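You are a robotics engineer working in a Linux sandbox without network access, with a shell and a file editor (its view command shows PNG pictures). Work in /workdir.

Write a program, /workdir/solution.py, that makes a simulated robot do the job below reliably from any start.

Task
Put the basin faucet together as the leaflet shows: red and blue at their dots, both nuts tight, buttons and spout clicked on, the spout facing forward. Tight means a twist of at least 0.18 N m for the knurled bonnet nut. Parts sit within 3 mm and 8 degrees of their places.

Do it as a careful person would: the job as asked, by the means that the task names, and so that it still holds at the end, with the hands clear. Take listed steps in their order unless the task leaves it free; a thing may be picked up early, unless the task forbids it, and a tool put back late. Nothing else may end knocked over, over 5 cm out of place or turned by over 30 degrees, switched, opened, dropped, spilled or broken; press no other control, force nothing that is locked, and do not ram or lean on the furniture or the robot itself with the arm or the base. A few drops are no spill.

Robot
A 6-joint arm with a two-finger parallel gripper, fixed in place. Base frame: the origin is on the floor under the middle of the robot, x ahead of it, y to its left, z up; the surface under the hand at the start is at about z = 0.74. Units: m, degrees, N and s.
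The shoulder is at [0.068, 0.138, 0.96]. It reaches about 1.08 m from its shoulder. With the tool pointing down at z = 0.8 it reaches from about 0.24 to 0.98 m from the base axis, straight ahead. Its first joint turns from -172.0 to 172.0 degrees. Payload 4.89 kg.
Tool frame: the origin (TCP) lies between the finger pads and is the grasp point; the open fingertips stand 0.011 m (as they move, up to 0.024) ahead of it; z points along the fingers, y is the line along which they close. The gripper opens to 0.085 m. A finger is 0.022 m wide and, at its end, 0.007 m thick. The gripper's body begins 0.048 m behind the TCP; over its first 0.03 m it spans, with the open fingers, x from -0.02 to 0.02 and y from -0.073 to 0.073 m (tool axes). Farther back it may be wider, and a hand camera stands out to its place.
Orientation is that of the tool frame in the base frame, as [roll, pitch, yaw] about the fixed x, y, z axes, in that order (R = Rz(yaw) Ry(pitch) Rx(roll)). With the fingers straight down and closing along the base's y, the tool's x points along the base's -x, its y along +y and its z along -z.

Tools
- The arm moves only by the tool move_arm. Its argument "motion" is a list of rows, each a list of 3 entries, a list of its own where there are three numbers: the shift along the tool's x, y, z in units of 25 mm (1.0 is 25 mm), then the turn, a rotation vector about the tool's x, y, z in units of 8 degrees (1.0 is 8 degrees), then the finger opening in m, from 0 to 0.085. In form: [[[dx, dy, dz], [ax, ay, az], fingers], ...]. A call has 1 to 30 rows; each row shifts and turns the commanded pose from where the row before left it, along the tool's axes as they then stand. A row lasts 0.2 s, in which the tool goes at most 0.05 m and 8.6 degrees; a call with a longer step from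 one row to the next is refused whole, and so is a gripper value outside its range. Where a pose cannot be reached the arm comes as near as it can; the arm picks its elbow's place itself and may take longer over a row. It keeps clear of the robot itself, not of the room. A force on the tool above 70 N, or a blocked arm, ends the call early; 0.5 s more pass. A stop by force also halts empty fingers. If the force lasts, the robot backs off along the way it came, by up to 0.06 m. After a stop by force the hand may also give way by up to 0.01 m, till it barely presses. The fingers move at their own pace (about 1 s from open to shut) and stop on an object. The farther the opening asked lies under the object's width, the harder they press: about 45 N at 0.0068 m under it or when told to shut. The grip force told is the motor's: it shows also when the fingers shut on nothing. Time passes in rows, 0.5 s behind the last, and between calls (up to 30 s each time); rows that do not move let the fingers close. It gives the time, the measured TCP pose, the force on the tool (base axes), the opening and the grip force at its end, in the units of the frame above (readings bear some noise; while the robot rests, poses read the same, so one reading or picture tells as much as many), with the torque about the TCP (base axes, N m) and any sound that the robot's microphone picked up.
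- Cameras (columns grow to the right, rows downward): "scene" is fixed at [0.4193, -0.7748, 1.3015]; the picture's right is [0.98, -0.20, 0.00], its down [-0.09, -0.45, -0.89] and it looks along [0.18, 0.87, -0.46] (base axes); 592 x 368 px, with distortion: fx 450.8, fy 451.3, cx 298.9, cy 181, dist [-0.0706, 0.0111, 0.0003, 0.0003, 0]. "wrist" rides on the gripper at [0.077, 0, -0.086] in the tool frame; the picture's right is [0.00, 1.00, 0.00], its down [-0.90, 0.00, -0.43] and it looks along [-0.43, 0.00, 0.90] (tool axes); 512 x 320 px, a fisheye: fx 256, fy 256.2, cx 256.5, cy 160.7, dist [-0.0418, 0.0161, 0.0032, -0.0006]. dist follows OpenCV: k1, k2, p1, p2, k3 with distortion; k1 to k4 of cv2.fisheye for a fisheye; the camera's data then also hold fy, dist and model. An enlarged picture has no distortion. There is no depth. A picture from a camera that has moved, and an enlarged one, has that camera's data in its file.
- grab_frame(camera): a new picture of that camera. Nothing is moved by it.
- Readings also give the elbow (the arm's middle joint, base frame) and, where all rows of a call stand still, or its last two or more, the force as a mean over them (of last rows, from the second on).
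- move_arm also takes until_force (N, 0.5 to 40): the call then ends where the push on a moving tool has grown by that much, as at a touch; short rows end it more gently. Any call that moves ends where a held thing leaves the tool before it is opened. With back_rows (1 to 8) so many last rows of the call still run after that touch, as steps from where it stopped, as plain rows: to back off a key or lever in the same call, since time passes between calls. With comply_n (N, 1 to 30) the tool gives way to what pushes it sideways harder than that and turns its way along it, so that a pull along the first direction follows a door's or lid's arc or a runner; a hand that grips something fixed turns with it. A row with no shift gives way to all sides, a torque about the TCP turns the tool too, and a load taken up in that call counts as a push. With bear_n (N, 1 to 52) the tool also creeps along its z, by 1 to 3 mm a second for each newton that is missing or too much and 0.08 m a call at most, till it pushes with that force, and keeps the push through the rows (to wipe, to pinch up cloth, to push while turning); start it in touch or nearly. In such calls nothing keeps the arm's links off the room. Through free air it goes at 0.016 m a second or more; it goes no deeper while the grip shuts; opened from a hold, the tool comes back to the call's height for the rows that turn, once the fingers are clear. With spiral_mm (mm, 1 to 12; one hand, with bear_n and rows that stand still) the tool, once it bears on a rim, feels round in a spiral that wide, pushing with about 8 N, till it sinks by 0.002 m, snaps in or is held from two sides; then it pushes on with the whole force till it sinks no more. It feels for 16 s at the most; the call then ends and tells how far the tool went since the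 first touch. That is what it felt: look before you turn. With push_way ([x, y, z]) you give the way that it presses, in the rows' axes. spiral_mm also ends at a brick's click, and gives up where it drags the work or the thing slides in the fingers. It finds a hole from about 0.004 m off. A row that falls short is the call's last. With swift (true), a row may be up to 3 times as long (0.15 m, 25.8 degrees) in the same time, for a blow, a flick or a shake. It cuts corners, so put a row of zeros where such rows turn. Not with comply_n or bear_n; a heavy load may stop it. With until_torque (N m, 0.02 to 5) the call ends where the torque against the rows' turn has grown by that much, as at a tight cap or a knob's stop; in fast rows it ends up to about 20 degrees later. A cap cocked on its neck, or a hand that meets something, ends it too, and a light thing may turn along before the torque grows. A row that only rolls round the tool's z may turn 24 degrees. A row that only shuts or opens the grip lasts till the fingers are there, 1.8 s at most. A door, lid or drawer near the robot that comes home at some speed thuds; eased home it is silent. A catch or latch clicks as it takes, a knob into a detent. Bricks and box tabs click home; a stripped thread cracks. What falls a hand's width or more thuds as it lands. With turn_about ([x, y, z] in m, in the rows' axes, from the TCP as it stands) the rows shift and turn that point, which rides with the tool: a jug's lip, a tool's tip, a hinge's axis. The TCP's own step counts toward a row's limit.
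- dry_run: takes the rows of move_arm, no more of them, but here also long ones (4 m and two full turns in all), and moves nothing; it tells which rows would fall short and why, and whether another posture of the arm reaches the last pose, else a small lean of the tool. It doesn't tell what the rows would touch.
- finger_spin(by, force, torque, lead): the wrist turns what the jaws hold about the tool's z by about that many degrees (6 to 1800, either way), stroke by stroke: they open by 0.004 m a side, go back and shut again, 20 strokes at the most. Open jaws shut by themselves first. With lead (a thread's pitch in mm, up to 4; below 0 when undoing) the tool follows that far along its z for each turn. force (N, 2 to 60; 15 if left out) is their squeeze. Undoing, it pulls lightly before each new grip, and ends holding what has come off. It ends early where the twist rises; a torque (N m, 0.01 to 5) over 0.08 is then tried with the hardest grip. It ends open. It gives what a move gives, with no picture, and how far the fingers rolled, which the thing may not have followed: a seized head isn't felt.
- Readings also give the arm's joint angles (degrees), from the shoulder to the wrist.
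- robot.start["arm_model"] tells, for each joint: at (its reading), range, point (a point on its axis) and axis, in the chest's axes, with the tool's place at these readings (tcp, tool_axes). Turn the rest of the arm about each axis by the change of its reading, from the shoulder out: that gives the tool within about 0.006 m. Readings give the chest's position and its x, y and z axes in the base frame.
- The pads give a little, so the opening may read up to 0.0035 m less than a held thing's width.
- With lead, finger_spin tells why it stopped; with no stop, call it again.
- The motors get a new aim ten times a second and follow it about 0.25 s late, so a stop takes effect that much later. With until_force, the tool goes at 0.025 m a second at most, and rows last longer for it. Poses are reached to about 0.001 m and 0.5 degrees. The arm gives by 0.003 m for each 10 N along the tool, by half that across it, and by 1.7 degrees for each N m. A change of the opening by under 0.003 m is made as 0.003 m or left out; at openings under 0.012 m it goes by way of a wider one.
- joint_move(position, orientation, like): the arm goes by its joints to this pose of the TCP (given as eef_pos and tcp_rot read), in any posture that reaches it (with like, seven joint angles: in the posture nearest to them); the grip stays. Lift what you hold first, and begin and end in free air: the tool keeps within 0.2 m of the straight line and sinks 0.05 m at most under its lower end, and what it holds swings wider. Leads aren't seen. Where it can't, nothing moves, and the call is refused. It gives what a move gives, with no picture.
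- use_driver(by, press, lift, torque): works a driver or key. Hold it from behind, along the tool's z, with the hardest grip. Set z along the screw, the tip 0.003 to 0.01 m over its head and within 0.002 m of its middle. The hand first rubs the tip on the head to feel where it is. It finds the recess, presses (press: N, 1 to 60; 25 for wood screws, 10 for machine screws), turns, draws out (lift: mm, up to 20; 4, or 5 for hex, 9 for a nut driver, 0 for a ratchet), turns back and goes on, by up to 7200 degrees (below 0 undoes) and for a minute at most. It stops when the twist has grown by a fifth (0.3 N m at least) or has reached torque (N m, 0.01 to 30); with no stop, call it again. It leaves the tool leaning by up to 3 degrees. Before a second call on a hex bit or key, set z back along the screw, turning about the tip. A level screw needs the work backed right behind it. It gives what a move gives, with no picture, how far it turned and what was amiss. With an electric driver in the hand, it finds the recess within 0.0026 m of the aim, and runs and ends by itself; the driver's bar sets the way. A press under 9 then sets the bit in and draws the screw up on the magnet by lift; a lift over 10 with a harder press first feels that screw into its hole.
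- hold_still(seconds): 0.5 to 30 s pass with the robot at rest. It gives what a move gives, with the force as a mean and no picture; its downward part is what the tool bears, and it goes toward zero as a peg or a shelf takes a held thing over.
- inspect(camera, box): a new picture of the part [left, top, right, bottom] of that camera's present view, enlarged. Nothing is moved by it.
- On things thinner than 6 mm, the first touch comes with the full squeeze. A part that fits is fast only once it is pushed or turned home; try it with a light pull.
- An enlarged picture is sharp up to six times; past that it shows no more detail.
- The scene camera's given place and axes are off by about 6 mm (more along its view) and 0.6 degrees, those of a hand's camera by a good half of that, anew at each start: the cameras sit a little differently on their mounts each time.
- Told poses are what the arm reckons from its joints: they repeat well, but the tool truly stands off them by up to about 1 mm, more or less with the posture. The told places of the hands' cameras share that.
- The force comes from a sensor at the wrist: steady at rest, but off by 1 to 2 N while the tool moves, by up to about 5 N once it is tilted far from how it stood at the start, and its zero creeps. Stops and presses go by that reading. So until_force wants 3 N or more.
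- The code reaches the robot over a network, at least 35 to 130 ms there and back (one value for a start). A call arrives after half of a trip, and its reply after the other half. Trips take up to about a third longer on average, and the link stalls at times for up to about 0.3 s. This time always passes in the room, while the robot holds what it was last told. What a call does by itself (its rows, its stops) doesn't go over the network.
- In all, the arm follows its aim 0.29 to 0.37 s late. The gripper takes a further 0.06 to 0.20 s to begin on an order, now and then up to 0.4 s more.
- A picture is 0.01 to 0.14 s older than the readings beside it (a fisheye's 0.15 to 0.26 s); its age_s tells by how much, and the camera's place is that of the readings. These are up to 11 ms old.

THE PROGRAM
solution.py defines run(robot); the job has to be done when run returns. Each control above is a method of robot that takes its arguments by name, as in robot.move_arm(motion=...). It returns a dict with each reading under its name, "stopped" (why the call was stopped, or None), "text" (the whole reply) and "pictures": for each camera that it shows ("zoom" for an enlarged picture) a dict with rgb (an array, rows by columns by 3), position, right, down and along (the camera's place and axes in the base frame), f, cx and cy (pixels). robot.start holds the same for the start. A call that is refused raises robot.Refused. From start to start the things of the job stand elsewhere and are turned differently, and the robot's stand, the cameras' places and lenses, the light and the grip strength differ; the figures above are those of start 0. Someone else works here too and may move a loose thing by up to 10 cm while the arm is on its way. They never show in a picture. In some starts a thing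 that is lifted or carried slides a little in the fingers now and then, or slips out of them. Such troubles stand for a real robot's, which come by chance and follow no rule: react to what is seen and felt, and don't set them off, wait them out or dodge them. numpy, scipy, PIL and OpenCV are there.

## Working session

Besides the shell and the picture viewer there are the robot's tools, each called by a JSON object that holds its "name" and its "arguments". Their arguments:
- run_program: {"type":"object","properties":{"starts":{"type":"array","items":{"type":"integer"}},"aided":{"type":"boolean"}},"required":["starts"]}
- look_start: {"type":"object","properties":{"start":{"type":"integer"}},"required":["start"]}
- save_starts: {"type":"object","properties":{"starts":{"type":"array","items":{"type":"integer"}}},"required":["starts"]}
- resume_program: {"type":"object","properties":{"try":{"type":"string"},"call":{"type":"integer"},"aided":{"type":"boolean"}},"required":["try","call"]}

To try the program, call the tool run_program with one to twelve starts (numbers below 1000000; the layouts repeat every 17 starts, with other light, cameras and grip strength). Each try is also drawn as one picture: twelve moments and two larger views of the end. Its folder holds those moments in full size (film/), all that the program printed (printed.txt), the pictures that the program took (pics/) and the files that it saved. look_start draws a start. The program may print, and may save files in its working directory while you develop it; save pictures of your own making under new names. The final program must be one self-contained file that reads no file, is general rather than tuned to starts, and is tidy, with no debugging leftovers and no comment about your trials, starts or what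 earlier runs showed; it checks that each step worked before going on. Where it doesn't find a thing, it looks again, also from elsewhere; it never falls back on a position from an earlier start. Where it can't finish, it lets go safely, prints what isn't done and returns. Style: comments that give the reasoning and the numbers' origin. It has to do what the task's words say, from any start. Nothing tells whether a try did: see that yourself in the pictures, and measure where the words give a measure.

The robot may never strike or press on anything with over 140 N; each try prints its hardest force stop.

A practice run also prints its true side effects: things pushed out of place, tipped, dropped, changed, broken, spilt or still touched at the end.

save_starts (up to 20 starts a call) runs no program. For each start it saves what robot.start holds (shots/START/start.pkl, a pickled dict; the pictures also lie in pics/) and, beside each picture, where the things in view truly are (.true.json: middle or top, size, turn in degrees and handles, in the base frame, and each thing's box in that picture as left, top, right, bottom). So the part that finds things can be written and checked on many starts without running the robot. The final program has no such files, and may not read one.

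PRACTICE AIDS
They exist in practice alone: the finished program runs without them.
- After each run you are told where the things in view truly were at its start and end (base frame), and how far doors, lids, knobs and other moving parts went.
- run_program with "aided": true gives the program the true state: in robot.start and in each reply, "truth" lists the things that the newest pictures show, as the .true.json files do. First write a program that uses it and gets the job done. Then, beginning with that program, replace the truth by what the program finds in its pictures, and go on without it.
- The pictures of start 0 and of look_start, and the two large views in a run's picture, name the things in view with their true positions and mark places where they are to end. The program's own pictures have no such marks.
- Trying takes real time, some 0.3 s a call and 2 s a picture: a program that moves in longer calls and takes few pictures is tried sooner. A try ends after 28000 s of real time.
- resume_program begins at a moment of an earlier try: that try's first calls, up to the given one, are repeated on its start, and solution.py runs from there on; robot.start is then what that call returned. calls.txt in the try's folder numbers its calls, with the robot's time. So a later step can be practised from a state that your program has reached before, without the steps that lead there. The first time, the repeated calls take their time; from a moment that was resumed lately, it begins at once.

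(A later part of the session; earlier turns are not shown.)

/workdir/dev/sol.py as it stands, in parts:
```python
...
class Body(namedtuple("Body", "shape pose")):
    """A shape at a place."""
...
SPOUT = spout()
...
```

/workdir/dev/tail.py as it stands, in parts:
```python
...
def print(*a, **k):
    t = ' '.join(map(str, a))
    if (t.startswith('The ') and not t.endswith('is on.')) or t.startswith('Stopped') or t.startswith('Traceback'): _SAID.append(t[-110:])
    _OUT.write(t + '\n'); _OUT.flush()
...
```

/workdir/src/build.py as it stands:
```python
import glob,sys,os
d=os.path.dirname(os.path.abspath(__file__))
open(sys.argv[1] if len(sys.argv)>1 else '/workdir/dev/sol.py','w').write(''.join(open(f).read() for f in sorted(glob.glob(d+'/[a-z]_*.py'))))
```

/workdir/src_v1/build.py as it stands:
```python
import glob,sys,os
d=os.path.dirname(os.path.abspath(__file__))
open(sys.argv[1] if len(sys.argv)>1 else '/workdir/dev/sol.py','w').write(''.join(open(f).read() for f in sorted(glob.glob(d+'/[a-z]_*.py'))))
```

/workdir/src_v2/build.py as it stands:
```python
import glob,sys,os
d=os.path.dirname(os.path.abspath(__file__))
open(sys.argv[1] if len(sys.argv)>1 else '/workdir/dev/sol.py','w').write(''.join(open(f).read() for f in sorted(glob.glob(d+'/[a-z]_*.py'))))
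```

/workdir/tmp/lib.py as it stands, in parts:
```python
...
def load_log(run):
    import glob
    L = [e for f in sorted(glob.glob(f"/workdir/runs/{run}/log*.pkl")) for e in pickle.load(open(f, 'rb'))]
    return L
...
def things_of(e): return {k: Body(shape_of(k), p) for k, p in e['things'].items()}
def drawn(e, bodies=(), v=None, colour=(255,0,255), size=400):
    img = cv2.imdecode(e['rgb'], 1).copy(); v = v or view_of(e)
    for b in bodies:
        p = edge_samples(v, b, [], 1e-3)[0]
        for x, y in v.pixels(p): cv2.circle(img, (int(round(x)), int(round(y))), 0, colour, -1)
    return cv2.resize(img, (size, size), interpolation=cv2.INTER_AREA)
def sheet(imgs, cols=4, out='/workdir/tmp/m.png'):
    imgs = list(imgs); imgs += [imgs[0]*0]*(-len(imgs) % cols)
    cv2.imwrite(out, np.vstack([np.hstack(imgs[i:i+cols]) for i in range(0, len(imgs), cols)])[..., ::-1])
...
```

{"name": "run_program", "arguments": {"starts": [25,29,31,39], "aided": true}}

```text
start 25: the program ran to its end; ended at 1445 s after 565 calls; force stops 0; side effects: none; picture: runs/026_start25/film.png
truly, at the start (base frame, m): red valve cartridge middle [0.511, 0.659, 0.77], turned -120.0 degrees; chrome valve cover middle [0.147, 0.669, 0.76], turned -174.0 degrees; cross handle middle [0.185, 0.832, 0.748], turned 28.0 degrees; blue valve cartridge middle [0.15, 0.604, 0.77], turned -75.0 degrees; chrome valve cover middle [0.609, 0.436, 0.76], turned 71.0 degrees; cross handle middle [0.729, 0.672, 0.748], turned -9.0 degrees; black spout seal middle [0.557, 0.736, 0.744], turned -165.0 degrees; drain lift rod middle [0.248, 0.743, 0.793], turned 1.0 degrees; knurled bonnet nut middle [0.127, 0.393, 0.748], turned -39.0 degrees; red index button middle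 [0.223, 0.506, 0.746], turned -76.0 degrees; knurled bonnet nut middle [0.68, 0.579, 0.748], turned -96.0 degrees; blue index button middle [0.635, 0.684, 0.746], turned -12.0 degrees; faucet spout middle [0.36, 0.695, 0.76], turned -78.0 degrees
truly, at the end (base frame, m): red valve cartridge middle [0.349, 0.594, 0.806], turned -87.0 degrees; chrome valve cover middle [0.35, 0.419, 0.76], turned -45.0 degrees; cross handle middle [0.185, 0.832, 0.748], turned 28.0 degrees; blue valve cartridge middle [0.549, 0.596, 0.805], turned -89.0 degrees; chrome valve cover middle [0.609, 0.436, 0.76], turned 71.0 degrees; cross handle middle [0.729, 0.672, 0.748], turned -9.0 degrees; black spout seal middle [0.557, 0.736, 0.744], turned -165.0 degrees; drain lift rod middle [0.248, 0.743, 0.793], turned 1.0 degrees; knurled bonnet nut middle [0.349, 0.594, 0.793], turned -27.0 degrees; red index button middle [0.223, 0.506, 0.746], turned -76.0 degrees; knurled bonnet nut middle [0.549, 0.596, 0.793], turned -92.0 degrees; blue index button middle [0.635, 0.684, 0.746], turned -12.0 degrees; faucet spout middle [0.36, 0.695, 0.76], turned -78.0 degrees; spout rest middle [0.332, 0.745, 0.768], turned 1.0 degrees
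The hot nut: it does not sit right.; The hot cover: it slipped out of the fingers.; The hot cover: it is no longer where it was seen.; The hot cover: it does not go on.; The hot cover: it does not go on.; The hot cover: it does not go on.; The hot cover: it does not go on.; t on. Not done: spout, lift rod, hot cover, cold cover, hot button, cold button, seal, hot handle, cold handle
END mounted 4 t 1444.9 calls 565 pics 122 cpu 157

start 29: the program ran to its end; ended at 1691 s after 674 calls; force stops 0; side effects: none; picture: runs/026_start29/film.png
truly, at the start (base frame, m): red valve cartridge middle [0.531, 0.654, 0.77], turned -174.0 degrees; chrome valve cover middle [0.048, 0.485, 0.76], turned -62.0 degrees; cross handle middle [0.073, 0.617, 0.748], turned 165.0 degrees; blue valve cartridge middle [0.194, 0.549, 0.77], turned -105.0 degrees; chrome valve cover middle [0.63, 0.69, 0.76], turned -134.0 degrees; cross handle middle [0.723, 0.678, 0.748], turned -143.0 degrees; black spout seal middle [0.645, 0.388, 0.744], turned -7.0 degrees; drain lift rod middle [0.216, 0.714, 0.793], turned 7.0 degrees; knurled bonnet nut middle [0.188, 0.435, 0.748], turned -150.0 degrees; red index button middle [0.198, 0.491, 0.746], turned 149.0 degrees; knurled bonnet nut middle [0.808, 0.546, 0.748], turned 164.0 degrees; blue index button middle [0.643, 0.535, 0.746], turned -4.0 degrees; faucet spout middle [0.262, 0.666, 0.796], turned 30.0 degrees; spout rest middle [0.301, 0.723, 0.768], turned 6.0 degrees
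truly, at the end (base frame, m): chrome valve cover middle [0.529, 0.518, 0.79], turned -100.0 degrees; cross handle middle [0.528, 0.518, 0.821], turned 82.0 degrees; chrome valve cover middle [0.33, 0.546, 0.79], turned -142.0 degrees; cross handle middle [0.33, 0.546, 0.821], turned -96.0 degrees; black spout seal middle [0.428, 0.526, 0.779], turned 11.0 degrees; drain lift rod middle [0.216, 0.714, 0.793], turned 7.0 degrees; red index button middle [0.33, 0.546, 0.835], turned 141.0 degrees; blue index button middle [0.528, 0.519, 0.835], turned 17.0 degrees; faucet spout middle [0.262, 0.666, 0.796], turned 30.0 degrees; spout rest middle [0.301, 0.723, 0.768], turned 6.0 degrees; leaflet middle [0.545, 0.898, 0.873], turned -7.0 degrees
The cold button: the fingers did not close on it.; The spout: the fingers met something on their way.; The spout: the fingers met something on their way.; The spout: the fingers met something on their way.; The spout: the fingers met something on their way.; The spout: the fingers met something on their way.; The spout: the fingers met something on their way.; Stopped: the spout could not be put on. Not done: spout, lift rod
END mounted 11 t 1691.0 calls 674 pics 166 cpu 302

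start 31: the program ran to its end; ended at 1748 s after 740 calls; force stops 0; side effects: none; picture: runs/026_start31/film.png
truly, at the start (base frame, m): red valve cartridge middle [0.603, 0.422, 0.77], turned -66.0 degrees; chrome valve cover middle [0.567, 0.186, 0.76], turned 59.0 degrees; cross handle middle [0.59, 0.588, 0.748], turned -37.0 degrees; blue valve cartridge middle [0.58, 0.672, 0.77], turned 154.0 degrees; chrome valve cover middle [0.863, -0.025, 0.76], turned 166.0 degrees; cross handle middle [1.054, 0.108, 0.748], turned 79.0 degrees; black spout seal middle [0.823, 0.054, 0.744], turned -26.0 degrees; drain lift rod middle [0.612, 0.514, 0.793], turned -43.0 degrees; knurled bonnet nut middle [0.43, 0.396, 0.748], turned 77.0 degrees; red index button middle [0.394, 0.527, 0.746], turned -29.0 degrees; knurled bonnet nut middle [0.857, 0.286, 0.748], turned -154.0 degrees; blue index button middle [0.817, 0.205, 0.746], turned 114.0 degrees; faucet spout middle [0.721, 0.4, 0.757], turned -96.0 degrees; spout rest middle [0.673, 0.456, 0.768], turned -43.0 degrees
truly, at the end (base frame, m): chrome valve cover middle [0.723, 0.261, 0.79], turned 53.0 degrees; cross handle middle [0.723, 0.261, 0.821], turned -36.0 degrees; chrome valve cover middle [0.562, 0.381, 0.79], turned -171.0 degrees; cross handle middle [0.563, 0.38, 0.821], turned 143.0 degrees; black spout seal middle [0.638, 0.316, 0.779], turned 38.0 degrees; drain lift rod middle [0.612, 0.514, 0.793], turned -43.0 degrees; red index button middle [0.563, 0.38, 0.835], turned -66.0 degrees; blue index button middle [0.723, 0.261, 0.835], turned 108.0 degrees; faucet spout middle [0.51, 0.175, 0.753], turned 143.0 degrees; spout rest middle [0.673, 0.456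, 0.768], turned -43.0 degrees
The cold handle: it is no longer where it was seen.; The spout: it did not stay on its seat.; The spout: it finds nothing to rest on.; The spout: it did not stay on its seat.; The spout: the fingers did not close on it.; The spout: it is caught on something.; The spout: it is caught on something.; Stopped: the spout could not be put on. Not done: spout, lift rod
END mounted 11 t 1748.0 calls 740 pics 179 cpu 300

start 39: the program ran to its end; ended at 1649 s after 647 calls; force stops 0; side effects: none; picture: runs/026_start39/film.png
truly, at the start (base frame, m): red valve cartridge middle [0.918, 0.282, 0.77], turned -149.0 degrees; chrome valve cover middle [0.444, 0.539, 0.76], turned 67.0 degrees; cross handle middle [0.65, 0.619, 0.748], turned -123.0 degrees; blue valve cartridge middle [0.464, 0.643, 0.77], turned 105.0 degrees; chrome valve cover middle [0.907, 0.082, 0.76], turned 160.0 degrees; cross handle middle [0.785, 0.076, 0.748], turned -70.0 degrees; black spout seal middle [0.831, 0.299, 0.744], turned 72.0 degrees; drain lift rod middle [0.654, 0.474, 0.793], turned -41.0 degrees; knurled bonnet nut middle [0.424, 0.37, 0.748], turned -158.0 degrees; red index button middle [0.505, 0.45, 0.746], turned 41.0 degrees; knurled bonnet nut middle [0.957, -0.017, 0.748], turned -143.0 degrees; blue index button middle [1.101, 0.163, 0.746], turned 21.0 degrees; faucet spout middle [0.681, 0.434, 0.761], turned 172.0 degrees
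truly, at the end (base frame, m): chrome valve cover middle [0.824, 0.173, 0.79], turned 29.0 degrees; cross handle middle [0.667, 0.298, 0.821], turned -129.0 degrees; chrome valve cover middle [0.667, 0.298, 0.79], turned -178.0 degrees; cross handle middle [0.824, 0.173, 0.821], turned -38.0 degrees; black spout seal middle [0.742, 0.231, 0.779], turned 93.0 degrees; drain lift rod middle [0.761, 0.256, 0.813], turned -130.0 degrees; red index button middle [0.668, 0.298, 0.835], turned 3.0 degrees; blue index button middle [0.824, 0.173, 0.835], turned 43.0 degrees; faucet spout middle [0.711, 0.193, 0.835], turned -39.0 degrees; spout rest middle [0.717, 0.417, 0.768], turned -41.0 degrees; leaflet middle [1.026, 0.437, 0.873], turned -30.0 degrees
The spout: it does not go on.; The lift rod: it does not sit right.
END mounted 13 t 1648.8 calls 647 pics 148 cpu 223
```

```bash
cd /workdir && tr() { awk "/==== $2/,/==== $3/" runs/$1/trace.txt | sed 's/in row [0-9]*: the force on the tool chang.*//; s/; the commanded pose is now the measured one//' | cut -c1-175; }; tr 026_start25 "hot nut" "cold nut" | grep -v "search:"| head -40; tr 026_start25 "hot cover" "zzz" | grep -v "search:" | head -75
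```

```text
==== hot nut #162 cpu 98
            fit refit (0.825,<nut [126.29 393.81   7.7 ] up1.00 yaw0 err[-0.7  0.8 -0.3]>)
 354.5 #168 p42 confirm:hot nut -> True <nut [126.29 393.81   7.7 ] up1.00 yaw0 err[-0.7  0.8 -0.3]>
 354.5 #168 p42 plan:hot nut -> Plan(0.50 w0.054 work [ 0.    0.   25.78] z[ 0.  0. -1.]) 
            fit close_on (0.859,<nut [126.55 393.98   7.7 ] up1.00 yaw0 err[-0.4  1.  -0.3]>)
 365.2 #172 p43  feel:7 -> False tip 7.9 F[ 0.6 -0.6  0.5] w0.054 g0.0  
 367.2 #173 p43 close_on:hot nut ->  [ 8.8   0.   28.17] axis[  0.    0.  -57.3] <nut [125.61 394.74   7.7 ] up1.00 yaw0 err[-1.4  1.7 -0.3]>
 370.5 #174 p43 feel:14 -> False held@[-326.24 -196.51   48.6 ] F[ 0.4 -0.9 -0.3] w0.0356 g35.4  
            fit check_held (0.829,<nut [356.62 600.65 111.85] up1.00 yaw1 err[ 0.6 -0.3 -0.2]>)
            fit check_held (0.821,<nut [356.54 600.6  111.98] up1.00 yaw1 err[ 0.5 -0.4 -0. ]>)
 376.2 #177 p44 check_held: ->  [ 8.13 -0.02 28.37] axis[ -0.    0.  -57.3] <nut [356.62 600.65 111.85] up1.00 yaw1 err[ 0.6 -0.3 -0.2]>
 380.2 #179 p44 feel:4,0.002 -> True held@[-95.38   4.52  83.56] F[-0.5 -0.8  0.4] w0.0356 g35.2  
            !! move_arm None stopped in row 10: it sank and bears again, or is held from two sides
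 383.2 #180 p44 bear:10 ->  held@[-96.41   3.53  76.45] F[ 0.2 -1.   0.8] w0.0351 g34.1  in row 10: it sank and bears again, or is 
 384.0 #181 p44 unload: ->  held@[-96.41   3.53  76.45] F[ 0.2 -1.1  0.4] w0.0351 g34.5  
 385.1 #182 p44 feel:4,0.002 -> True held@[-96.37   3.55  76.44] F[ 0.1 -0.9  1. ] w0.0351 g34.7  
            !! move_arm None stopped in row 10: it sank and bears again, or is held from two sides
 392.3 #183 p44 bear:10 ->  held@[-100.16    0.16   49.24] F[ 0.5 -1.2  0.8] w0.0351 g34.8  in row 10: it sank and bears again, or is 
 393.1 #184 p44 unload: ->  held@[-100.21    0.13   49.26] F[ 0.4 -0.7  0.6] w0.0351 g34.9  
 394.2 #185 p44 feel:4,0.002 -> True held@[-100.21    0.13   49.26] F[ 0.3 -1.2  0.1] w0.0351 g34.2  
            spin [0.3497, 0.5941, 0.8126] 1030.0 None None
            spin [0.3499, 0.5938, 0.8122] 40.0 the twist at the wrist rose to the torque asked for None
 487.5 #188 p44  feel:12 -> False tip 101.1 F[ 0.  -1.2 -0.4] w0.0537 g0.1  
 487.5 #188 p44 screw_down:hot nut ->  tip 101.1 F[ 0.  -1.2 -0.4] w0.0537 g0.1  
            fit inspect (0.812,<nut [349.32 593.38  53.83] up1.00 yaw-89 err[ 0.3 -0.6  0.8]>)
 502.1 #197 p47 inspect:hot nut -> 0.812 [ 0.66 -0.3   1.73 -0.76 -0.93 -0.03]
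The hot nut: it does not sit right.
            fit refit (0.809,<nut [349.53 593.52  53.72] up1.00 yaw-89 err[ 0.5 -0.5  0.7]>)
 511.8 #203 p49 confirm:hot nut -> True <nut [349.53 593.52  53.72] up1.00 yaw-89 err[ 0.5 -0.5  0.7]>
 511.8 #203 p49  plan:hot nut -> Plan(0.92 w0.054 work [ 0.    0.   25.78] z[ 0.  0. -1.]) 
            fit close_on (0.807,<nut [349.07 593.54  53.72] up1.00 yaw-89 err[ 0.1 -0.5  0.7]>)
 519.8 #207 p50   feel:7 -> False tip 52.7 F[0.2 0.  0.3] w0.0543 g0.0  
 521.9 #208 p50  close_on:hot nut ->  [ 0.55  0.   26.68] axis[  0.    0.  -57.3] <nut [349.51 593.58  53.72] up1.00 yaw-89 err[ 0.5 -0.4  0.7]>
 522.9 #209 p50  feel:4,0.002 -> True held@[-100.04   -0.41   46.02] F[ 0.  -0.8  1.5] w0.0356 g31.4  
            spin [0.3496, 0.5942, 0.8128] 0.0 the twist at the wrist rose to the torque asked for None
 538.3 #211 p50  feel:12 -> False tip 102.8 F[ 0.2 -0.4 -0.3] w0.0537 g0.0  
 538.3 #211 p50 screw_down:hot nut ->  tip 102.8 F[ 0.2 -0.4 -0.3] w0.0537 g0.0  
            fit inspect (0.824,<nut [349.11 593.96  52.46] up1.00 yaw-89 err[ 0.1 -0.  -0.5]>)
 552.8 #220 p53 inspect:hot nut -> 0.824 [ 0.03 -0.3   0.36  0.74 -0.57  0.03]
The hot nut is on.
==== hot cover #249 cpu 114
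            fit refit (0.756,<cover [146.19 669.76  20.1 ] up1.00 yaw-0 err[-0.8  0.8  0.1]>)
 708.5 #255 p62 confirm:hot cover -> True <cover [146.19 669.76  20.1 ] up1.00 yaw-0 err[-0.8  0.8  0.1]>
 708.5 #255 p62 plan:hot cover -> Plan(0.37 w0.062 work [ 0.    0.   43.83] z[ 0.  0. -1.]) 
            fit close_on (0.83,<cover [147.04 669.15  20.1 ] up1.00 yaw-0 err[0.  0.2 0.1]>)
 718.4 #259 p63  feel:7 -> False tip 25.8 F[-0.1 -0.4  0.1] w0.0624 g0.0  
 720.4 #260 p63 close_on:hot cover ->  [ 0.02  0.   44.2 ] axis[  0.    0.  -57.3] <cover [146.14 669.72  20.1 ] up1.00 yaw-0 err[-0.9  0.7  0.1]>
            !! move_arm None stopped in row 13: the held thing left the tool
The hot cover: it slipped out of the fingers.
 724.6 #262 p63  unload: ->  tip 71.2 F[ 0.6 -0.5 -0.5] w0.0365 g0.1  
 729.0 #264 p63  feel:12 -> False tip 125.5 F[ 0.3  0.  -0.4] w0.0624 g0.1  
            fit refit (0.271,<cover [-191.02 1015.23   23.49] up-0.05 yaw179 err[-237.   345.2    3.5]>)
            fit refit (0.307,<cover [-165.25  986.47   20.1 ] up1.00 yaw-0 err[-211.2  316.5    0.1]>)
            fit refit (0.4,<cover [-169.39  986.18   20.63] up0.04 yaw168 err[-215.4  316.2    0.6]>)
            fit refit (0.295,<cover [-162.49  984.92   20.1 ] up-1.00 yaw-0 err[-208.5  314.9    0.1]>)
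 768.4 #285 p70 confirm:hot cover -> False <cover [-192.22 1015.13   24.42] up0.00 yaw175 err[-238.2  345.1    4.4]>
            fit refit (0.755,<cover [ 46.56 670.12  20.1 ] up-1.00 yaw-0 err[0.6 0.1 0.1]>)
 836.0 #328 p84 confirm:hot cover -> True <cover [ 46.56 670.12  20.1 ] up-1.00 yaw-0 err[0.6 0.1 0.1]>
 836.0 #328 p84  plan:hot cover ->  
 836.0 #328 p84  plan:hot cover -> Plan(1.62 w0.062 other [ 0.    3.55 14.87] z[-0.   -0.61  0.79]) 
 836.0 #328 p84  plan:hot cover -> Plan(1.69 w0.062 other [ 2.51  2.51 14.87] z[-0.43 -0.43  0.79]) 
 836.0 #328 p84  plan:hot cover -> Plan(1.73 w0.062 other [ 4.63 -0.   15.95] z[-0.79  0.    0.61]) 
 836.0 #328 p84  plan:hot cover -> Plan(2.28 w0.062 other [-0.   -4.13 15.37] z[0.   0.71 0.71]) 
 836.0 #328 p84  plan:hot cover -> Plan(1.70 w0.062 other [-3.27 -3.27 15.95] z[0.56 0.56 0.61]) 
 836.0 #328 p84  plan:hot cover -> Plan(1.72 w0.062 other [-3.55  0.   14.87] z[ 0.61 -0.    0.79]) 
            fit close_on (0.126,<cover [ 47.1  670.09  20.1 ] up-1.00 yaw-0 err[1.1 0.1 0.1]>)
The hot cover: it is no longer where it was seen.
 843.2 #332 p85  unload: ->  tip 47.3 F[ 3.  -0.2  0.5] w0.0624 g0.1  
 847.2 #334 p85  feel:12 -> False tip 86.0 F[ 2.3 -0.6 -0.4] w0.0624 g0.0  
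            fit refit (0.108,<cover [ 46.43 670.53  20.1 ] up-1.00 yaw-0 err[0.4 0.5 0.1]>)
            fit refit (0.26,<cover [ 39.57 699.46  20.1 ] up1.00 yaw-0 err[-6.4 29.5  0.1]>)
            fit refit (0.331,<cover [ 41.44 700.12  21.97] up0.02 yaw-174 err[-4.6 30.1  2. ]>)
            fit refit (0.274,<cover [ 37.94 699.31  20.1 ] up-1.00 yaw0 err[-8.1 29.3  0.1]>)
 854.7 #340 p87 confirm:hot cover -> False <cover [ 46.56 670.12  20.1 ] up-1.00 yaw-0 err[0.6 0.1 0.1]>
            fit refit (0.0307,<cover [324.31 315.33  24.06] up0.12 yaw-119 err[-284.7 -120.7    4.1]>)
            fit refit (0.174,<cover [336.28 286.07  20.1 ] up1.00 yaw0 err[-272.7 -149.9    0.1]>)
            fit refit (0.159,<cover [302.46 286.61  21.73] up0.03 yaw-173 err[-306.5 -149.4    1.7]>)
            fit refit (0.168,<cover [352.61 287.49  20.1 ] up-1.00 yaw0 err[-256.4 -148.5    0.1]>)
 892.3 #361 p94 confirm:hot cover -> False <cover [323.76 316.01  23.48] up0.17 yaw-121 err[-285.2 -120.     3.5]>
            fit refit (0.691,<cover [ 39.97 720.87  20.1 ] up1.00 yaw-0 err[-6.  50.9  0.1]>)
 952.7 #403 p108 confirm:hot cover -> True <cover [ 39.97 720.87  20.1 ] up1.00 yaw-0 err[-6.  50.9  0.1]>
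 952.7 #403 p108 plan:hot cover -> Plan(0.37 w0.062 work [ 0.    0.   43.83] z[ 0.  0. -1.]) 
            fit close_on (0.739,<cover [ 39.95 721.44  20.1 ] up1.00 yaw-0 err[-6.1 51.4  0.1]>)
 962.0 #407 p109  feel:7 -> False tip 25.0 F[ 0.5 -0.3  1.1] w0.0624 g0.0  
 964.1 #408 p109 close_on:hot cover ->  [ 0.43  0.   43.4 ] axis[  0.    0.  -57.3] <cover [ 40.22 720.87  20.1 ] up1.00 yaw-0 err[-5.8 50.9  0.1]>
 967.3 #409 p109 feel:14 -> False held@[-408.17  130.25   49.1 ] F[ 0.3  0.1 -0.7] w0.044 g39.4  
            fit check_held (0.749,<cover [349.31 594.24 122.6 ] up1.00 yaw-29 err[ 0.3  0.2 -0.4]>)
            fit check_held (0.774,<cover [349.15 593.96 123.81] up1.00 yaw-29 err[ 0.2 -0.   0.8]>)
 973.2 #412 p110 check_held: ->  [ 0.23  0.   43.4 ] axis[ -0.    0.  -57.3] <cover [349.31 594.24 122.6 ] up1.00 yaw-29 err[ 0.3  0.2 -0.4]>
 979.7 #414 p110 feel:4,0.002 -> True held@[-99.68   0.34  60.9 ] F[ 1.  -0.2 -0.2] w0.044 g39.4  
            !! move_arm None stopped in row 10: it sank and bears again, or is held from two sides
 985.6 #415 p110 bear:10 ->  held@[-99.58   1.85  61.2 ] F[ 0.8 -0.7 -0.2] w0.044 g39.8  in row 10: it sank and bears again, or is 
 986.4 #416 p110 unload: ->  held@[-99.68   1.85  61.2 ] F[ 0.7  0.2 -0.2] w0.044 g39.5  
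 987.5 #417 p110 feel:4,0.002 -> True held@[-99.75   1.89  61.2 ] F[ 0.3 -0.2  0.1] w0.044 g38.9  
1004.7 #418 p110 bear:10 ->  held@[-99.76   1.95  60.9 ] F[-2.2 -3.   7.7] w0.044 g39.7  
1005.5 #419 p110 unload: ->  held@[-99.61   1.85  61.  ] F[-1.  -2.4  3.5] w0.044 g39.4  
1006.7 #420 p110 feel:4,0.002 -> True held@[-99.37   1.74  61.  ] F[ 0.4 -0.9  0.6] w0.044 g40.0  
1011.5 #421 p110 bear:12 ->  held@[-99.08   2.13  60.9 ] F[-1.4 -3.5 11.2] w0.044 g39.5  
1012.4 #422 p110 unload: ->  held@[-99.11   2.13  60.9 ] F[ 0.  -1.9  5. ] w0.044 g40.0  
1013.5 #423 p110 feel:4,0.002 -> True held@[-98.98   2.03  60.9 ] F[ 1.1 -0.3  1. ] w0.044 g39.6  
1030.7 #424 p110 bear:10 ->  held@[-100.1     2.14   60.42] F[ 1.2 -2.   7.9] w0.044 g39.6  
1031.6 #425 p110 unload: ->  held@[-99.5    1.57  60.32] F[ 0.4 -1.1  0.5] w0.044 g39.6  
1032.6 #426 p110 feel:4,0.002 -> True held@[-99.54   1.44  60.32] F[ 0.9 -0.9 -0.2] w0.044 g39.4  
1037.5 #427 p110 bear:12 ->  held@[-99.14   1.49  59.92] F[-0.7 -3.  10.6] w0.044 g39.8  
1038.3 #428 p110 unload: ->  held@[-99.37   1.53  60.02] F[1.2 1.2 4.5] w0.044 g39.1  
1039.3 #429 p110 feel:4,0.002 -> True held@[-99.51   1.36  60.02] F[ 0.4 -0.5  0.2] w0.044 g39.5  
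            !! move_arm None stopped in row 10: it sank and bears again, or is held from two sides
1045.2 #430 p110 bear:10 ->  held@[-98.63   2.21  60.2 ] F[ 0.6 -0.7 -0.2] w0.044 g39.3  in row 10: it sank and bears again, or is 
1046.2 #431 p110 unload: ->  held@[-98.73   2.31  60.1 ] F[ 0.8 -0.4 -0.1] w0.044 g39.8  
1047.2 #432 p110 feel:4,0.002 -> True held@[-98.89   2.34  60.21] F[ 0.6 -0.4 -0.1] w0.044 g39.6  
1048.0 #433 p110 unload: ->  held@[-98.89   2.34  60.21] F[ 0.5 -0.3  0.1] w0.044 g39.2  
The hot cover: it does not go on.
1048.8 #434 p110  unload: ->  held@[-98.89   2.34  60.21] F[ 0.5 -0.8  0.1] w0.044 g39.9  
1052.1 #435 p110  feel:14 -> False held@[-98.     1.93 109.41] F[ 0.7 -0.1 -0.5] w0.044 g39.8  
1059.9 #437 p110  feel:4,0.002 -> True held@[-100.74 -173.85   -0.99] F[ 1.  -0.5  0.7] w0.044 g39.7  
```

```bash
cd /workdir && cat > dev/tr <<'E'
#!/bin/bash
awk "/==== $2/,/==== ${3:-zzz}/" /workdir/runs/$1/trace.txt | sed 's/in row [0-9]*: the force on the tool chang.*//; s/; the commanded pose is now the measured one//; s/  in row 10: it sank.*//' | grep -v "unload:\|it sank and bears" | tr -s ' ' | cut -c1-175
E
chmod +x dev/tr; dev/tr 026_start29 "cold button" "seal" | head -24;  dev/tr 026_start29 "seal" | head -50
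```

```text
==== cold button #405 cpu 135
 fit refit (0.828,<button [642.87 535.86 5.4 ] up1.00 yaw0 err[-0.1 0.9 -0.6]>)
1065.3 #411 p99 confirm:cold button -> True <button [642.87 535.86 5.4 ] up1.00 yaw0 err[-0.1 0.9 -0.6]>
1065.3 #411 p99 plan:cold button -> Plan(0.57 w0.036 work [ 0. 0. 26.12] z[ 0. 0. -1.]) 
 fit close_on (0.894,<button [643.31 535.38 5.4 ] up1.00 yaw0 err[ 0.3 0.4 -0.6]>)
1076.5 #415 p100 feel:7 -> False tip 3.6 F[-0.2 -0.4 2.1] w0.0356 g0.0 
The cold button: the fingers did not close on it.
1083.9 #419 p100 feel:12 -> False tip 53.4 F[-0.1 -0.5 1.8] w0.0356 g0.0 
 fit refit (0.0334,<button [642.83 536.45 5.4 ] up1.00 yaw0 err[-0.2 1.5 -0.6]>)
1092.7 #425 p102 confirm:cold button -> False <button [642.87 535.86 5.4 ] up1.00 yaw0 err[-0.1 0.9 -0.6]>
1116.1 #440 p107 search:cold button,0.6 -> 0.734 <button [673.18 459.42 5.4 ] up1.00 yaw-0 err[ 0.2 0.4 -0.6]>
 fit refit (0.838,<button [673.42 458.68 5.4 ] up1.00 yaw0 err[ 0.4 -0.3 -0.6]>)
1125.1 #446 p109 confirm:cold button -> True <button [673.42 458.68 5.4 ] up1.00 yaw0 err[ 0.4 -0.3 -0.6]>
1125.1 #446 p109 plan:cold button -> Plan(0.54 w0.036 work [ 0. 0. 26.12] z[ 0. 0. -1.]) 
 fit close_on (0.908,<button [673.31 459.46 5.4 ] up1.00 yaw0 err[ 0.3 0.5 -0.6]>)
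1135.7 #450 p110 feel:7 -> False tip 4.2 F[ 0. -0.3 1.6] w0.0356 g0.1 
1137.0 #451 p110 close_on:cold button -> [-0.18 0. 27. ] axis[ 0. 0. -57.3] <button [673.5 458.76 5.4 ] up1.00 yaw-0 err[ 0.5 -0.2 -0.6]>
1140.4 #452 p110 feel:14 -> False held@[252.08 -39.26 49. ] F[ 0.1 -0.7 1.6] w0.0175 g24.2 
 fit check_held (0.765,<button [528.32 518.33 111.7 ] up1.00 yaw22 err[ 0.3 0.3 -0.3]>)
 fit check_held (0.766,<button [528.69 518.17 112.57] up1.00 yaw22 err[0.7 0.2 0.6]>)
1145.0 #455 p111 check_held: -> [-0.62 -0.04 26.8 ] axis[ -0. 0. -57.3] <button [528.32 518.33 111.7 ] up1.00 yaw22 err[ 0.3 0.3 -0.3]>
1148.9 #457 p111 feel:4,0.002 -> True held@[99.97 0.2 91. ] F[ 0.2 -0.7 2.3] w0.0175 g24.0 
1153.7 #459 p111 feel:12 -> False tip 144.5 F[-0.3 -0.7 1.1] w0.036 g0.0 
1153.7 #459 p111 plan:cold button -> Plan(0.91 w0.003 work [ 0. 0. 34.96] z[ 0. 0. -1.]) 
==== seal #477 cpu 147
 fit refit (0.766,<seal [645.23 387.68 4. ] up1.00 yaw0 err[ 0.2 -0.3 -0. ]>)
1201.5 #483 p116 confirm:seal -> True <seal [645.23 387.68 4. ] up1.00 yaw0 err[ 0.2 -0.3 -0. ]>
1201.5 #483 p116 plan:seal -> Plan(0.55 w0.049 work [ 0. 0. 24.82] z[ 0. 0. -1.]) 
 fit close_on (0.795,<seal [645.49 387.55 4. ] up1.00 yaw0 err[ 0.5 -0.5 -0. ]>)
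1216.2 #487 p117 feel:7 -> False tip 4.5 F[-0.3 -0.3 2. ] w0.0491 g0.1 
1217.6 #488 p117 close_on:seal -> [ 0.13 0. 25.5 ] axis[ 0. 0. -57.3] <seal [645.73 387.38 4. ] up1.00 yaw-0 err[ 0.7 -0.6 -0. ]>
1221.0 #489 p117 feel:14 -> False held@[ 234.04 -113.9 48.8 ] F[ 0.6 -0.5 1.4] w0.0248 g1.6 
 fit check_held (0.65,<None [428.78 525.85 75.8 ] up1.00 yaw22>)
 fit check_held (0.673,<None [428.8 526.01 74.6 ] up1.00 yaw22>)
1226.9 #492 p118 check_held: -> [ 0.05 0.01 25.4 ] axis[ -0. 0. -57.3] <seal [428.78 525.85 75.8 ] up1.00 yaw22 err[-0.2 -0.2 -0.2]>
1230.4 #494 p118 feel:4,0.002 -> False held@[ 0.27 -6.18 59.4 ] F[-0.2 -0.3 2.8] w0.0248 g2.2 
1236.8 #497 p118 feel:12 -> False tip 112.6 F[ 0.1 -1.1 1.1] w0.0491 g0.1 
 fit inspect (0.802,<seal [428.69 525.71 61.36] up1.00 yaw-98 err[ 0.7 0.7 -1.6]>)
1251.2 #506 p121 inspect:seal -> 0.802 [ 0.41 0.26 22.86 -0.73 0.04 0. ]
1251.2 #506 p121 plan:seal -> Plan(1.56 w0.024 work [ 0. 0. 31.84] z[ 0. 0. -1.]) 
1261.8 #509 p121 feel:5,0.002 -> True tip 64.7 F[ 0.2 -0.7 2.5] w0.0212 g0.0 
1264.8 #510 p121 bear:12 -> tip 60.7 F[-0.1 -0.5 9.9] w0.0212 g0.1 
1267.5 #511 p121 bear:19 -> tip 43.2 F[ 0.3 -1.3 11.4] w0.0216 g0.8 
1271.0 #512 p121 bear:26 -> tip 43.1 F[-3. -3.5 25.8] w0.0216 g2.6 
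 !! move_arm None stopped in row 1: the held thing left the tool
1276.5 #515 p121 feel:12 -> False tip 92.5 F[ 0. -1.2 1.5] w0.0208 g0.1 
 fit inspect (0.849,<seal [428.96 525.88 37.76] up1.00 yaw-98 err[ 1. -0.1 -1.2]>)
1291.3 #524 p124 inspect:seal -> 0.849 [ 0.25 0.62 -0.74 0.91 -0.55 0.02]
The seal is on.
==== spout #524 cpu 159
 fit refit (0.731,<spout [263.2 665.32 56.21] up-0.89 yaw117 err[-0.1 1. -1.8]>)
1320.3 #542 p130 find_spout: -> (0.731,<spout [263.19 665.32 56.21] up-0.89 yaw117 err[-0.1 1. -1.8]>) 
1320.3 #542 p130 confirm:spout -> True <spout [263.19 665.32 56.21] up-0.89 yaw117 err[-0.1 1. -1.8]>
1320.3 #542 p130 plan:spout -> 
1320.3 #542 p130 plan:spout -> 
1320.3 #542 p130 plan:spout -> Plan(3.75 w0.041 other [ -0. -16.28 43.57] z[0. 0.79 0.61]) 
 fit close_on (0.775,<spout [263.49 666.34 56.21] up-0.89 yaw117 err[ 0.2 2. -1.8]>)
1352.3 #546 p131 feel:7 -> True tip 25.4 F[0. 0.2 3. ] w0.0416 g0.0 
The spout: the fingers met something on their way.
1357.8 #549 p131 feel:12 -> False tip 57.5 F[0.7 0.2 2.7] w0.0416 g0.0 
 fit refit (0.707,<spout [263.47 665.38 56.39] up-0.89 yaw117 err[ 0.2 1.1 -1.6]>)
1387.1 #567 p137 find_spout: -> (0.708,<spout [263.47 665.38 56.39] up-0.89 yaw117 err[ 0.2 1.1 -1.6]>) 
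1387.1 #567 p137 confirm:spout -> True <spout [263.47 665.38 56.39] up-0.89 yaw117 err[ 0.2 1.1 -1.6]>
1387.1 #567 p137 plan:spout -> 
1387.1 #567 p137 plan:spout -> 
1387.1 #567 p137 plan:spout -> Plan(3.81 w0.041 other [ -0. -16.28 43.57] z[0. 0.79 0.61]) 
 fit close_on (0.61,<spout [264.26 666. 56.39] up-0.89 yaw117 err[ 1. 1.7 -1.6]>)
1419.8 #571 p138 feel:7 -> True tip 24.2 F[-0.1 2.2 4. ] w0.0412 g0.0 
The spout: the fingers met something on their way.
1425.1 #574 p138 feel:12 -> False tip 55.8 F[1.1 0.1 2.5] w0.0416 g0.1 
 fit refit (0.714,<spout [263.24 665.39 56.33] up-0.89 yaw117 err[-0. 1.1 -1.7]>)
1454.1 #592 p144 find_spout: -> (0.714,<spout [263.24 665.39 56.34] up-0.89 yaw117 err[-0. 1.1 -1.7]>) 
1454.1 #592 p144 confirm:spout -> True <spout [263.24 665.39 56.33] up-0.89 yaw117 err[-0. 1.1 -1.7]>
1454.1 #592 p144 plan:spout -> 
```

```bash
cd /workdir && dev/tr 026_start31 "seal" | head -120
```

```text
==== seal #461 cpu 171
 fit refit (0.765,<seal [822.17 53.01 4. ] up1.00 yaw0 err[-0.8 -1. -0. ]>)
1121.2 #467 p113 confirm:seal -> True <seal [822.17 53.01 4. ] up1.00 yaw0 err[-0.8 -1. -0. ]>
1121.2 #467 p113 plan:seal -> Plan(0.60 w0.049 work [ 0. 0. 24.82] z[ 0. 0. -1.]) 
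 fit close_on (0.768,<seal [821.97 53.63 4. ] up1.00 yaw0 err[-1. -0.4 -0. ]>)
1137.6 #471 p114 feel:7 -> False tip 3.1 F[-0.9 0.1 1.2] w0.0493 g0.1 
1139.1 #472 p114 close_on:seal -> [-0.11 0. 24.4 ] axis[ 0. 0. -57.3] <seal [821.98 52.54 4. ] up1.00 yaw0 err[-1. -1.5 -0. ]>
1142.3 #473 p114 feel:14 -> False held@[ 304.29 -108.06 49.1 ] F[-0.5 -0.5 0.8] w0.0248 g2.2 
 fit check_held (0.504,<None [638.9 315.43 73.5 ] up1.00 yaw53>)
 fit check_held (0.553,<None [638.6 315.3 71.82] up1.00 yaw53>)
1148.7 #476 p115 check_held: -> [-0.16 0.05 26.27] axis[ 0. -0.1 -57.3] <seal [638.6 315.3 71.82] up1.00 yaw53 err[-0.4 -0.7 -2.2]>
1151.9 #478 p115 feel:4,0.002 -> False held@[-0.27 -6.73 58.92] F[-0.7 -0.2 1.6] w0.0248 g2.8 
1157.9 #481 p115 feel:12 -> False tip 113.3 F[-1.4 -0.4 1.3] w0.0495 g0.1 
 fit inspect (0.676,<seal [638.73 315.39 59.2 ] up1.00 yaw-127 err[ 2.7 0.4 -0.8]>)
1171.5 #490 p118 inspect:seal -> 0.676 [ 0.43 -0.15 20.7 -0.94 1.36 -0.1 ]
1171.5 #490 p118 plan:seal -> Plan(1.56 w0.024 work [ 0. 0. 31.84] z[ 0. 0. -1.]) 
1181.4 #493 p118 feel:5,0.002 -> True tip 67.6 F[-0.3 0.7 2.2] w0.0213 g0.8 
1184.1 #494 p118 bear:12 -> tip 66.4 F[-1.3 0.4 11. ] w0.022 g1.1 
1186.7 #495 p118 bear:19 -> tip 65.9 F[-0.7 1.3 18.4] w0.022 g1.3 
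1189.4 #496 p118 bear:26 -> tip 65.2 F[ 0.7 0.3 24.5] w0.0225 g2.9 
1192.0 #497 p118 bear:33 -> tip 43.3 F[ 3.4 3.3 32.3] w0.022 g3.6 
1194.7 #498 p118 bear:40 -> tip 43.3 F[ 1.6 3. 39.1] w0.022 g3.9 
 !! move_arm None stopped in row 1: the held thing left the tool
1200.7 #501 p118 feel:12 -> False tip 104.8 F[-0.4 -0.2 1.2] w0.0213 g0.1 
 fit inspect (0.895,<seal [638.57 315.69 37.39] up1.00 yaw-127 err[ 0.6 -0.3 -1.6]>)
1214.7 #510 p121 inspect:seal -> 0.895 [ 0.41 -0.41 -1.11 -0.17 -0.54 -0.03]
The seal is on.
==== spout #510 cpu 185
 fit refit (0.779,<spout [718.6 400.59 16.14] up-0.08 yaw44 err[ 0.2 -0.7 -1. ]>)
1241.9 #528 p127 find_spout: -> (0.779,<spout [718.61 400.58 16.16] up-0.08 yaw44 err[ 0.2 -0.7 -1. ]>) 
1241.9 #528 p127 confirm:spout -> True <spout [718.61 400.58 16.16] up-0.08 yaw44 err[ 0.2 -0.7 -1. ]>
1241.9 #528 p127 plan:spout -> 
1241.9 #528 p127 plan:spout -> Plan(2.62 w0.041 other [74.48 19.27 92.36] z[-0.13 -0.96 -0.26]) 
1241.9 #528 p127 plan:spout -> 
 fit close_on (0.837,<spout [718.36 400.32 16.16] up-0.08 yaw44 err[-0.1 -1. -1. ]>)
1278.7 #532 p128 feel:7 -> False tip 11.2 F[-0.6 0.3 2. ] w0.0413 g0.1 
1280.8 #533 p128 close_on:spout -> [68.26 84.23 51.2 ] axis[ 1.94 -55.35 -14.7 ] <spout [718.68 400.48 15.9 ] up-0.08 yaw44 err[ 0.3 -0.8 -1.2]>
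1285.2 #534 p128 feel:14 -> False held@[-25.66 75.59 62.37] F[-0.8 0.2 -0.5] w0.0232 g29.7 
 fit check_held (0.595,<spout [557.42 165.56 38.79] up0.00 yaw30 err[-0.4 -1.4 -2.2]>)
 fit check_held (0.662,<spout [557.65 165.37 39.63] up-0.00 yaw30 err[-0.2 -1.5 -1.4]>)
1291.7 #537 p129 check_held: -> [68.26 84.13 51.59] axis[ 1.94 -55.35 -14.7 ] <spout [557.42 165.56 38.79] up0.00 yaw30 err[-0.4 -1.4 -2.2]>
1297.7 #539 p129 feel:4,0.002 -> True held@[ -39.95 -199.4 11.38] F[-0.7 0.1 0.2] w0.0232 g29.9 
1302.2 #541 p129 feel:12 -> False tip 55.4 F[-0.7 0.1 1.7] w0.0413 g0.0 
1302.2 #541 p129 set_aside:spout -> 
 fit refit (0.758,<spout [557.91 164.63 12.27] up-0.06 yaw30 err[ 0.1 -1.3 -0.9]>)
1331.9 #559 p135 find_spout: -> (0.758,<spout [557.91 164.63 12.28] up-0.06 yaw30 err[ 0.1 -1.3 -0.9]>) 
1331.9 #559 p135 confirm:spout -> True <spout [557.91 164.63 12.27] up-0.06 yaw30 err[ 0.1 -1.3 -0.9]>
1331.9 #559 p135 plan:spout -> Plan(2.62 w0.041 other [ 0. 15.01 60.02] z[-0. -0.79 -0.61]) 
 fit close_on (0.78,<spout [557.25 165.24 12.27] up-0.06 yaw30 err[-0.6 -0.7 -0.9]>)
1362.3 #563 p136 feel:7 -> False tip 4.7 F[-0.6 1.2 1.7] w0.0415 g0.0 
1364.4 #564 p136 close_on:spout -> [38.06 -0. 48.52] axis[-45.46 0. -34.88] <spout [558.52 164.79 12.5 ] up-0.06 yaw30 err[ 0.7 -1.1 -0.7]>
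1367.9 #565 p136 feel:14 -> False held@[ -38.28 -199.31 65.05] F[-0.4 1.5 -0.4] w0.0227 g30.0 
 fit check_held (0.521,<spout [595.46 297.26 120.88] up1.00 yaw-157 err[-0.4 0.9 -0.4]>)
 fit check_held (0.547,<spout [595.65 296.81 121.06] up1.00 yaw-157 err[-0.2 0.4 -0.2]>)
1376.9 #569 p137 check_held: -> [38.39 -0.43 49.02] axis[-45.46 -0. -34.88] <spout [595.46 297.26 120.88] up1.00 yaw-157 err[-0.4 0.9 -0.4]>
1382.1 #571 p137 feel:4,0.002 -> True held@[-0.29 -5.13 53.18] F[-0.5 1.8 -0.5] w0.0227 g29.5 
1389.2 #572 p137 bear:10 -> held@[-0.7 -3.65 44.45] F[-1.7 1.5 3.5] w0.0227 g29.7
1391.3 #574 p137 feel:4,0.002 -> True held@[-0.47 -3.72 44.52] F[-1. 1.5 2.1] w0.0227 g29.8 
1395.8 #576 p137 feel:12 -> False tip 113.3 F[-1. 2.2 1.1] w0.0413 g0.0 
 fit refit (0.414,<spout [595.94 299.5 93.26] up1.00 yaw-159 err[-1.8 16.2 4.1]>)
1423.3 #594 p143 find_spout: -> (0.495,<spout [604.3 289.01 82.83] up0.98 yaw-140 err[ 7. 5.8 -6.3]>) 
1423.3 #594 p143 confirm:spout -> True <spout [604.3 289.01 82.83] up0.98 yaw-140 err[ 7. 5.8 -6.3]>
The spout: it did not stay on its seat.
 fit refit (0.508,<spout [605.53 289.92 81.13] up0.97 yaw-141 err[ 8.3 6.8 -8. ]>)
1454.8 #612 p149 find_spout: -> (0.515,<spout [592.92 278.92 87.94] up0.99 yaw40 err[-3.7 -3.6 -1.2]>) 
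1454.8 #612 p149 confirm:spout -> True <spout [592.92 278.92 87.94] up0.99 yaw40 err[-3.7 -3.6 -1.2]>
1454.8 #612 p149 plan:spout -> Plan(0.32 w0.041 work [ 0. 0. 59.92] z[ 0. 0. -1.]) 
 fit close_on (0.518,<spout [593.25 278.91 87.94] up0.99 yaw40 err[-3.3 -3.6 -1.2]>)
1469.0 #616 p150 feel:7 -> False tip 71.3 F[-1.1 0.2 1.2] w0.0415 g0.0 
1471.1 #617 p150 close_on:spout -> [-0.2 0. 60.37] axis[ 0. 0. -57.3] <spout [593.27 278.52 88.09] up0.99 yaw40 err[-3.3 -4. -1.1]>
1474.6 #618 p150 feel:14 -> False held@[ -23.56 -102.29 83.91] F[-0.6 -0.1 -1. ] w0.024 g42.4 
 fit check_held (0.459,<spout [611.59 278. 121.8 ] up1.00 yaw-127 err[3. 3.2 0.5]>)
 fit check_held (0.533,<spout [611.42 277.6 103.48] up0.97 yaw-126 err[ 2.5 2.4 -18.1]>)
1482.0 #621 p151 check_held: -> [ 9.17 0.08 67.01] axis[-12.81 -0.06 -55.85] <spout [611.42 277.6 103.48] up0.97 yaw-126 err[ 2.5 2.4 -18.1]>
1488.6 #623 p151 feel:4,0.002 -> False held@[ 0.41 -5.96 35.52] F[-0.4 -0.1 -0.2] w0.024 g43.2 
The spout: it finds nothing to rest on.
1492.7 #625 p151 feel:14 -> False held@[ 0.24 -6.58 86.22] F[-0.1 -0.2 -0.7] w0.024 g43.0 
1505.2 #628 p151 feel:4,0.002 -> True held@[ -9.26 -130.96 -41.24] F[-0.2 -0.2 0.4] w0.024 g42.6 
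1509.8 #630 p151 feel:12 -> False tip 52.2 F[-0.2 -0.1 1.5] w0.0413 g0.4 
 fit refit (0.197,<spout [531.12 184.73 49.2 ] up1.00 yaw-125 err[-24.4 9.9 38.9]>)
1537.0 #648 p157 find_spout: -> (0.765,<spout [553.43 173.54 12.37] up-0.06 yaw79 err[ 1.3 -0.1 -0.8]>) 
1537.0 #648 p157 confirm:spout -> True <spout [553.43 173.54 12.37] up-0.06 yaw79 err[ 1.3 -0.1 -0.8]>
1537.0 #648 p157 plan:spout -> Plan(2.68 w0.041 other [ 0. 15.01 60.02] z[-0. -0.79 -0.61]) 
 fit close_on (0.764,<spout [552.23 173.19 12.37] up-0.06 yaw79 err[ 0.1 -0.4 -0.8]>)
1570.5 #652 p158 feel:7 -> False tip 4.7 F[0.5 0.5 2.8] w0.0413 g0.1 
1572.6 #653 p158 close_on:spout -> [38.7 -0. 49.19] axis[-45.46 0. -34.88] <spout [553.54 173.6 12.43] up-0.06 yaw79 err[ 1.4 -0. -0.7]>
1576.1 #654 p158 feel:14 -> False held@[ -8.13 -235.76 64.67] F[-0.4 1.1 0.1] w0.0227 g29.7 
 fit check_held (0.495,<spout [596.25 296.67 120.64] up1.00 yaw-157 err[-0.6 0.3 -0.6]>)
 fit check_held (0.503,<spout [595.78 297.77 119.59] up1.00 yaw-157 err[-1.1 1.3 -1.7]>)
1583.6 #657 p159 check_held: -> [38.98 0.09 49.25] axis[-45.46 -0.06 -34.88] <spout [596.25 296.67 120.64] up1.00 yaw-157 err[-0.6 0.3 -0.6]>
1588.2 #659 p159 feel:4,0.002 -> True held@[ 0.01 -5.23 57.59] F[-0.6 2.4 -0.5] w0.0227 g29.7 
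1595.1 #660 p159 bear:10 -> held@[-0.21 -4.47 44.82] F[-1.4 1.7 3.2] w0.0227 g29.5
1597.1 #662 p159 feel:4,0.002 -> True held@[-0.09 -4.54 44.9 ] F[-1.1 2.1 2.3] w0.0227 g29.9 
1601.6 #664 p159 feel:12 -> False tip 113.1 F[-0.5 2.3 1.2] w0.0413 g0.1 
 fit refit (0.389,<spout [595.09 298.78 93.79] up1.00 yaw-159 err[-8.7 20.4 4.6]>)
1629.1 #682 p165 find_spout: -> (0.506,<spout [606.69 284.53 82.84] up0.98 yaw-132 err[ 3.4 6.2 -6.3]>) 
1629.1 #682 p165 confirm:spout -> True <spout [606.69 284.53 82.84] up0.98 yaw-132 err[ 3.4 6.2 -6.3]>
The spout: it did not stay on its seat.
 fit refit (0.504,<spout [608.84 283.59 83.36] up0.98 yaw-131 err[ 5.4 5.3 -5.8]>)
1660.2 #700 p171 find_spout: -> (0.492,<spout [612.36 288.1 81.01] up0.96 yaw-133 err[ 9.2 10. -8.1]>) 
1660.2 #700 p171 confirm:spout -> True <spout [608.84 283.59 83.36] up0.98 yaw-131 err[ 5.4 5.3 -5.8]>
1660.2 #700 p171 plan:spout -> Plan(0.46 w0.041 work [ 0. 0. 59.92] z[ 0. 0. -1.]) 
 fit close_on (0.714,<spout [607.6 282.48 83.36] up0.98 yaw-131 err[ 4.2 4.2 -5.8]>)
1674.2 #704 p172 feel:7 -> False tip 63.9 F[-0.2 -0.2 1.6] w0.0415 g0.1 
The spout: the fingers did not close on it.
1682.7 #708 p172 feel:12 -> False tip 113.5 F[-0.4 0.1 1. ] w0.0413 g0.1 
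 fit refit (0.508,<spout [610.32 284.16 83.43] up0.99 yaw-131 err[ 6.9 6.9 -6.7]>)
1711.9 #726 p178 find_spout: -> (0.54,<spout [603.96 277.86 84.7 ] up1.00 yaw-130 err[ 0.4 0.4 -5.5]>) 
1711.9 #726 p178 confirm:spout -> True <spout [603.96 277.86 84.7 ] up1.00 yaw-130 err[ 0.4 0.4 -5.5]>
1711.9 #726 p178 plan:spout -> Plan(0.23 w0.041 work [ 0. 0. 59.92] z[ 0. 0. -1.]) 
 fit close_on (0.713,<spout [604. 277.1 84.7] up1.00 yaw-130 err[ 0.5 -0.4 -5.5]>)
1724.5 #730 p179 feel:7 -> False tip 69.5 F[-0.4 0.3 1.4] w0.0415 g0.0 
1726.6 #731 p179 close_on:spout -> [-0.18 0. 64.08] axis[ 0. 0. -57.3] <spout [604.67 277.33 84.26] up1.00 yaw-131 err[ 1.1 -0.1 -5.9]>
1728.3 #732 p179 feel:14 -> True held@[ 0.96 -14.39 32.19] F[1.8 1.6 3.7] w0.0227 g34.6 
The spout: it is caught on something.
1730.5 #734 p179 feel:14 -> True held@[ 0.69 -16.2 35.13] F[ 0.6 -0.4 3.6] w0.0227 g34.1 
The spout: it is caught on something.
1734.6 #736 p179 feel:14 -> False held@[ 0.52 -15.88 85.45] F[-0.5 0.7 -1.1] w0.0227 g33.8 
1743.5 #738 p179 feel:4,0.002 -> True held@[ -2.9 -132.68 -10.73] F[-0.2 0.3 -0.3] w0.0227 g34.4 
1748.0 #740 p179 feel:12 -> False tip 79.6 F[-0.3 0.4 1.2] w0.0413 g0.1 
```

```bash
cd /workdir && cat > tmp/t1.py <<'E'
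exec(open('/workdir/tmp/lib.py').read())
L=load_log('026_start31')
ims=[]
for i in (135,136,137,138,139,140,141,142):
    e=L[i]; th=things_of(e); b=[th['spout']] if 'spout' in th else [Body(SPOUT,e['tool']@e['held'])]
    ims.append(drawn(e,b)); print(i,e['truth']['faucet spout'][0])
sheet(ims)
E
python3 tmp/t1.py
```

```text
135 {'name': 'faucet spout', 'centre': [0.56, 0.164, 0.753], 'size': [0.03, 0.127, 0.104], 'yaw': -60.0, 'tilt': 93, 'foot_top_z': [0.736, 0.771]}
136 {'name': 'faucet spout', 'centre': [0.595, 0.296, 0.864], 'size': [0.03, 0.127, 0.104], 'yaw': -67.0, 'tilt': 1, 'foot_top_z': [0.811, 0.917]}
137 {'name': 'faucet spout', 'centre': [0.597, 0.283, 0.832], 'size': [0.03, 0.127, 0.104], 'yaw': -51.0, 'tilt': 7, 'foot_top_z': [0.773, 0.891]}
138 {'name': 'faucet spout', 'centre': [0.597, 0.283, 0.832], 'size': [0.03, 0.127, 0.104], 'yaw': -51.0, 'tilt': 7, 'foot_top_z': [0.773, 0.891]}
139 {'name': 'faucet spout', 'centre': [0.597, 0.283, 0.832], 'size': [0.03, 0.127, 0.104], 'yaw': -51.0, 'tilt': 7, 'foot_top_z': [0.773, 0.891]}
140 {'name': 'faucet spout', 'centre': [0.597, 0.283, 0.832], 'size': [0.03, 0.127, 0.104], 'yaw': -51.0, 'tilt': 7, 'foot_top_z': [0.773, 0.891]}
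141 {'name': 'faucet spout', 'centre': [0.597, 0.283, 0.832], 'size': [0.03, 0.127, 0.104], 'yaw': -51.0, 'tilt': 7, 'foot_top_z': [0.773, 0.891]}
142 {'name': 'faucet spout', 'centre': [0.597, 0.283, 0.832], 'size': [0.03, 0.127, 0.104], 'yaw': -51.0, 'tilt': 7, 'foot_top_z': [0.773, 0.891]}
```

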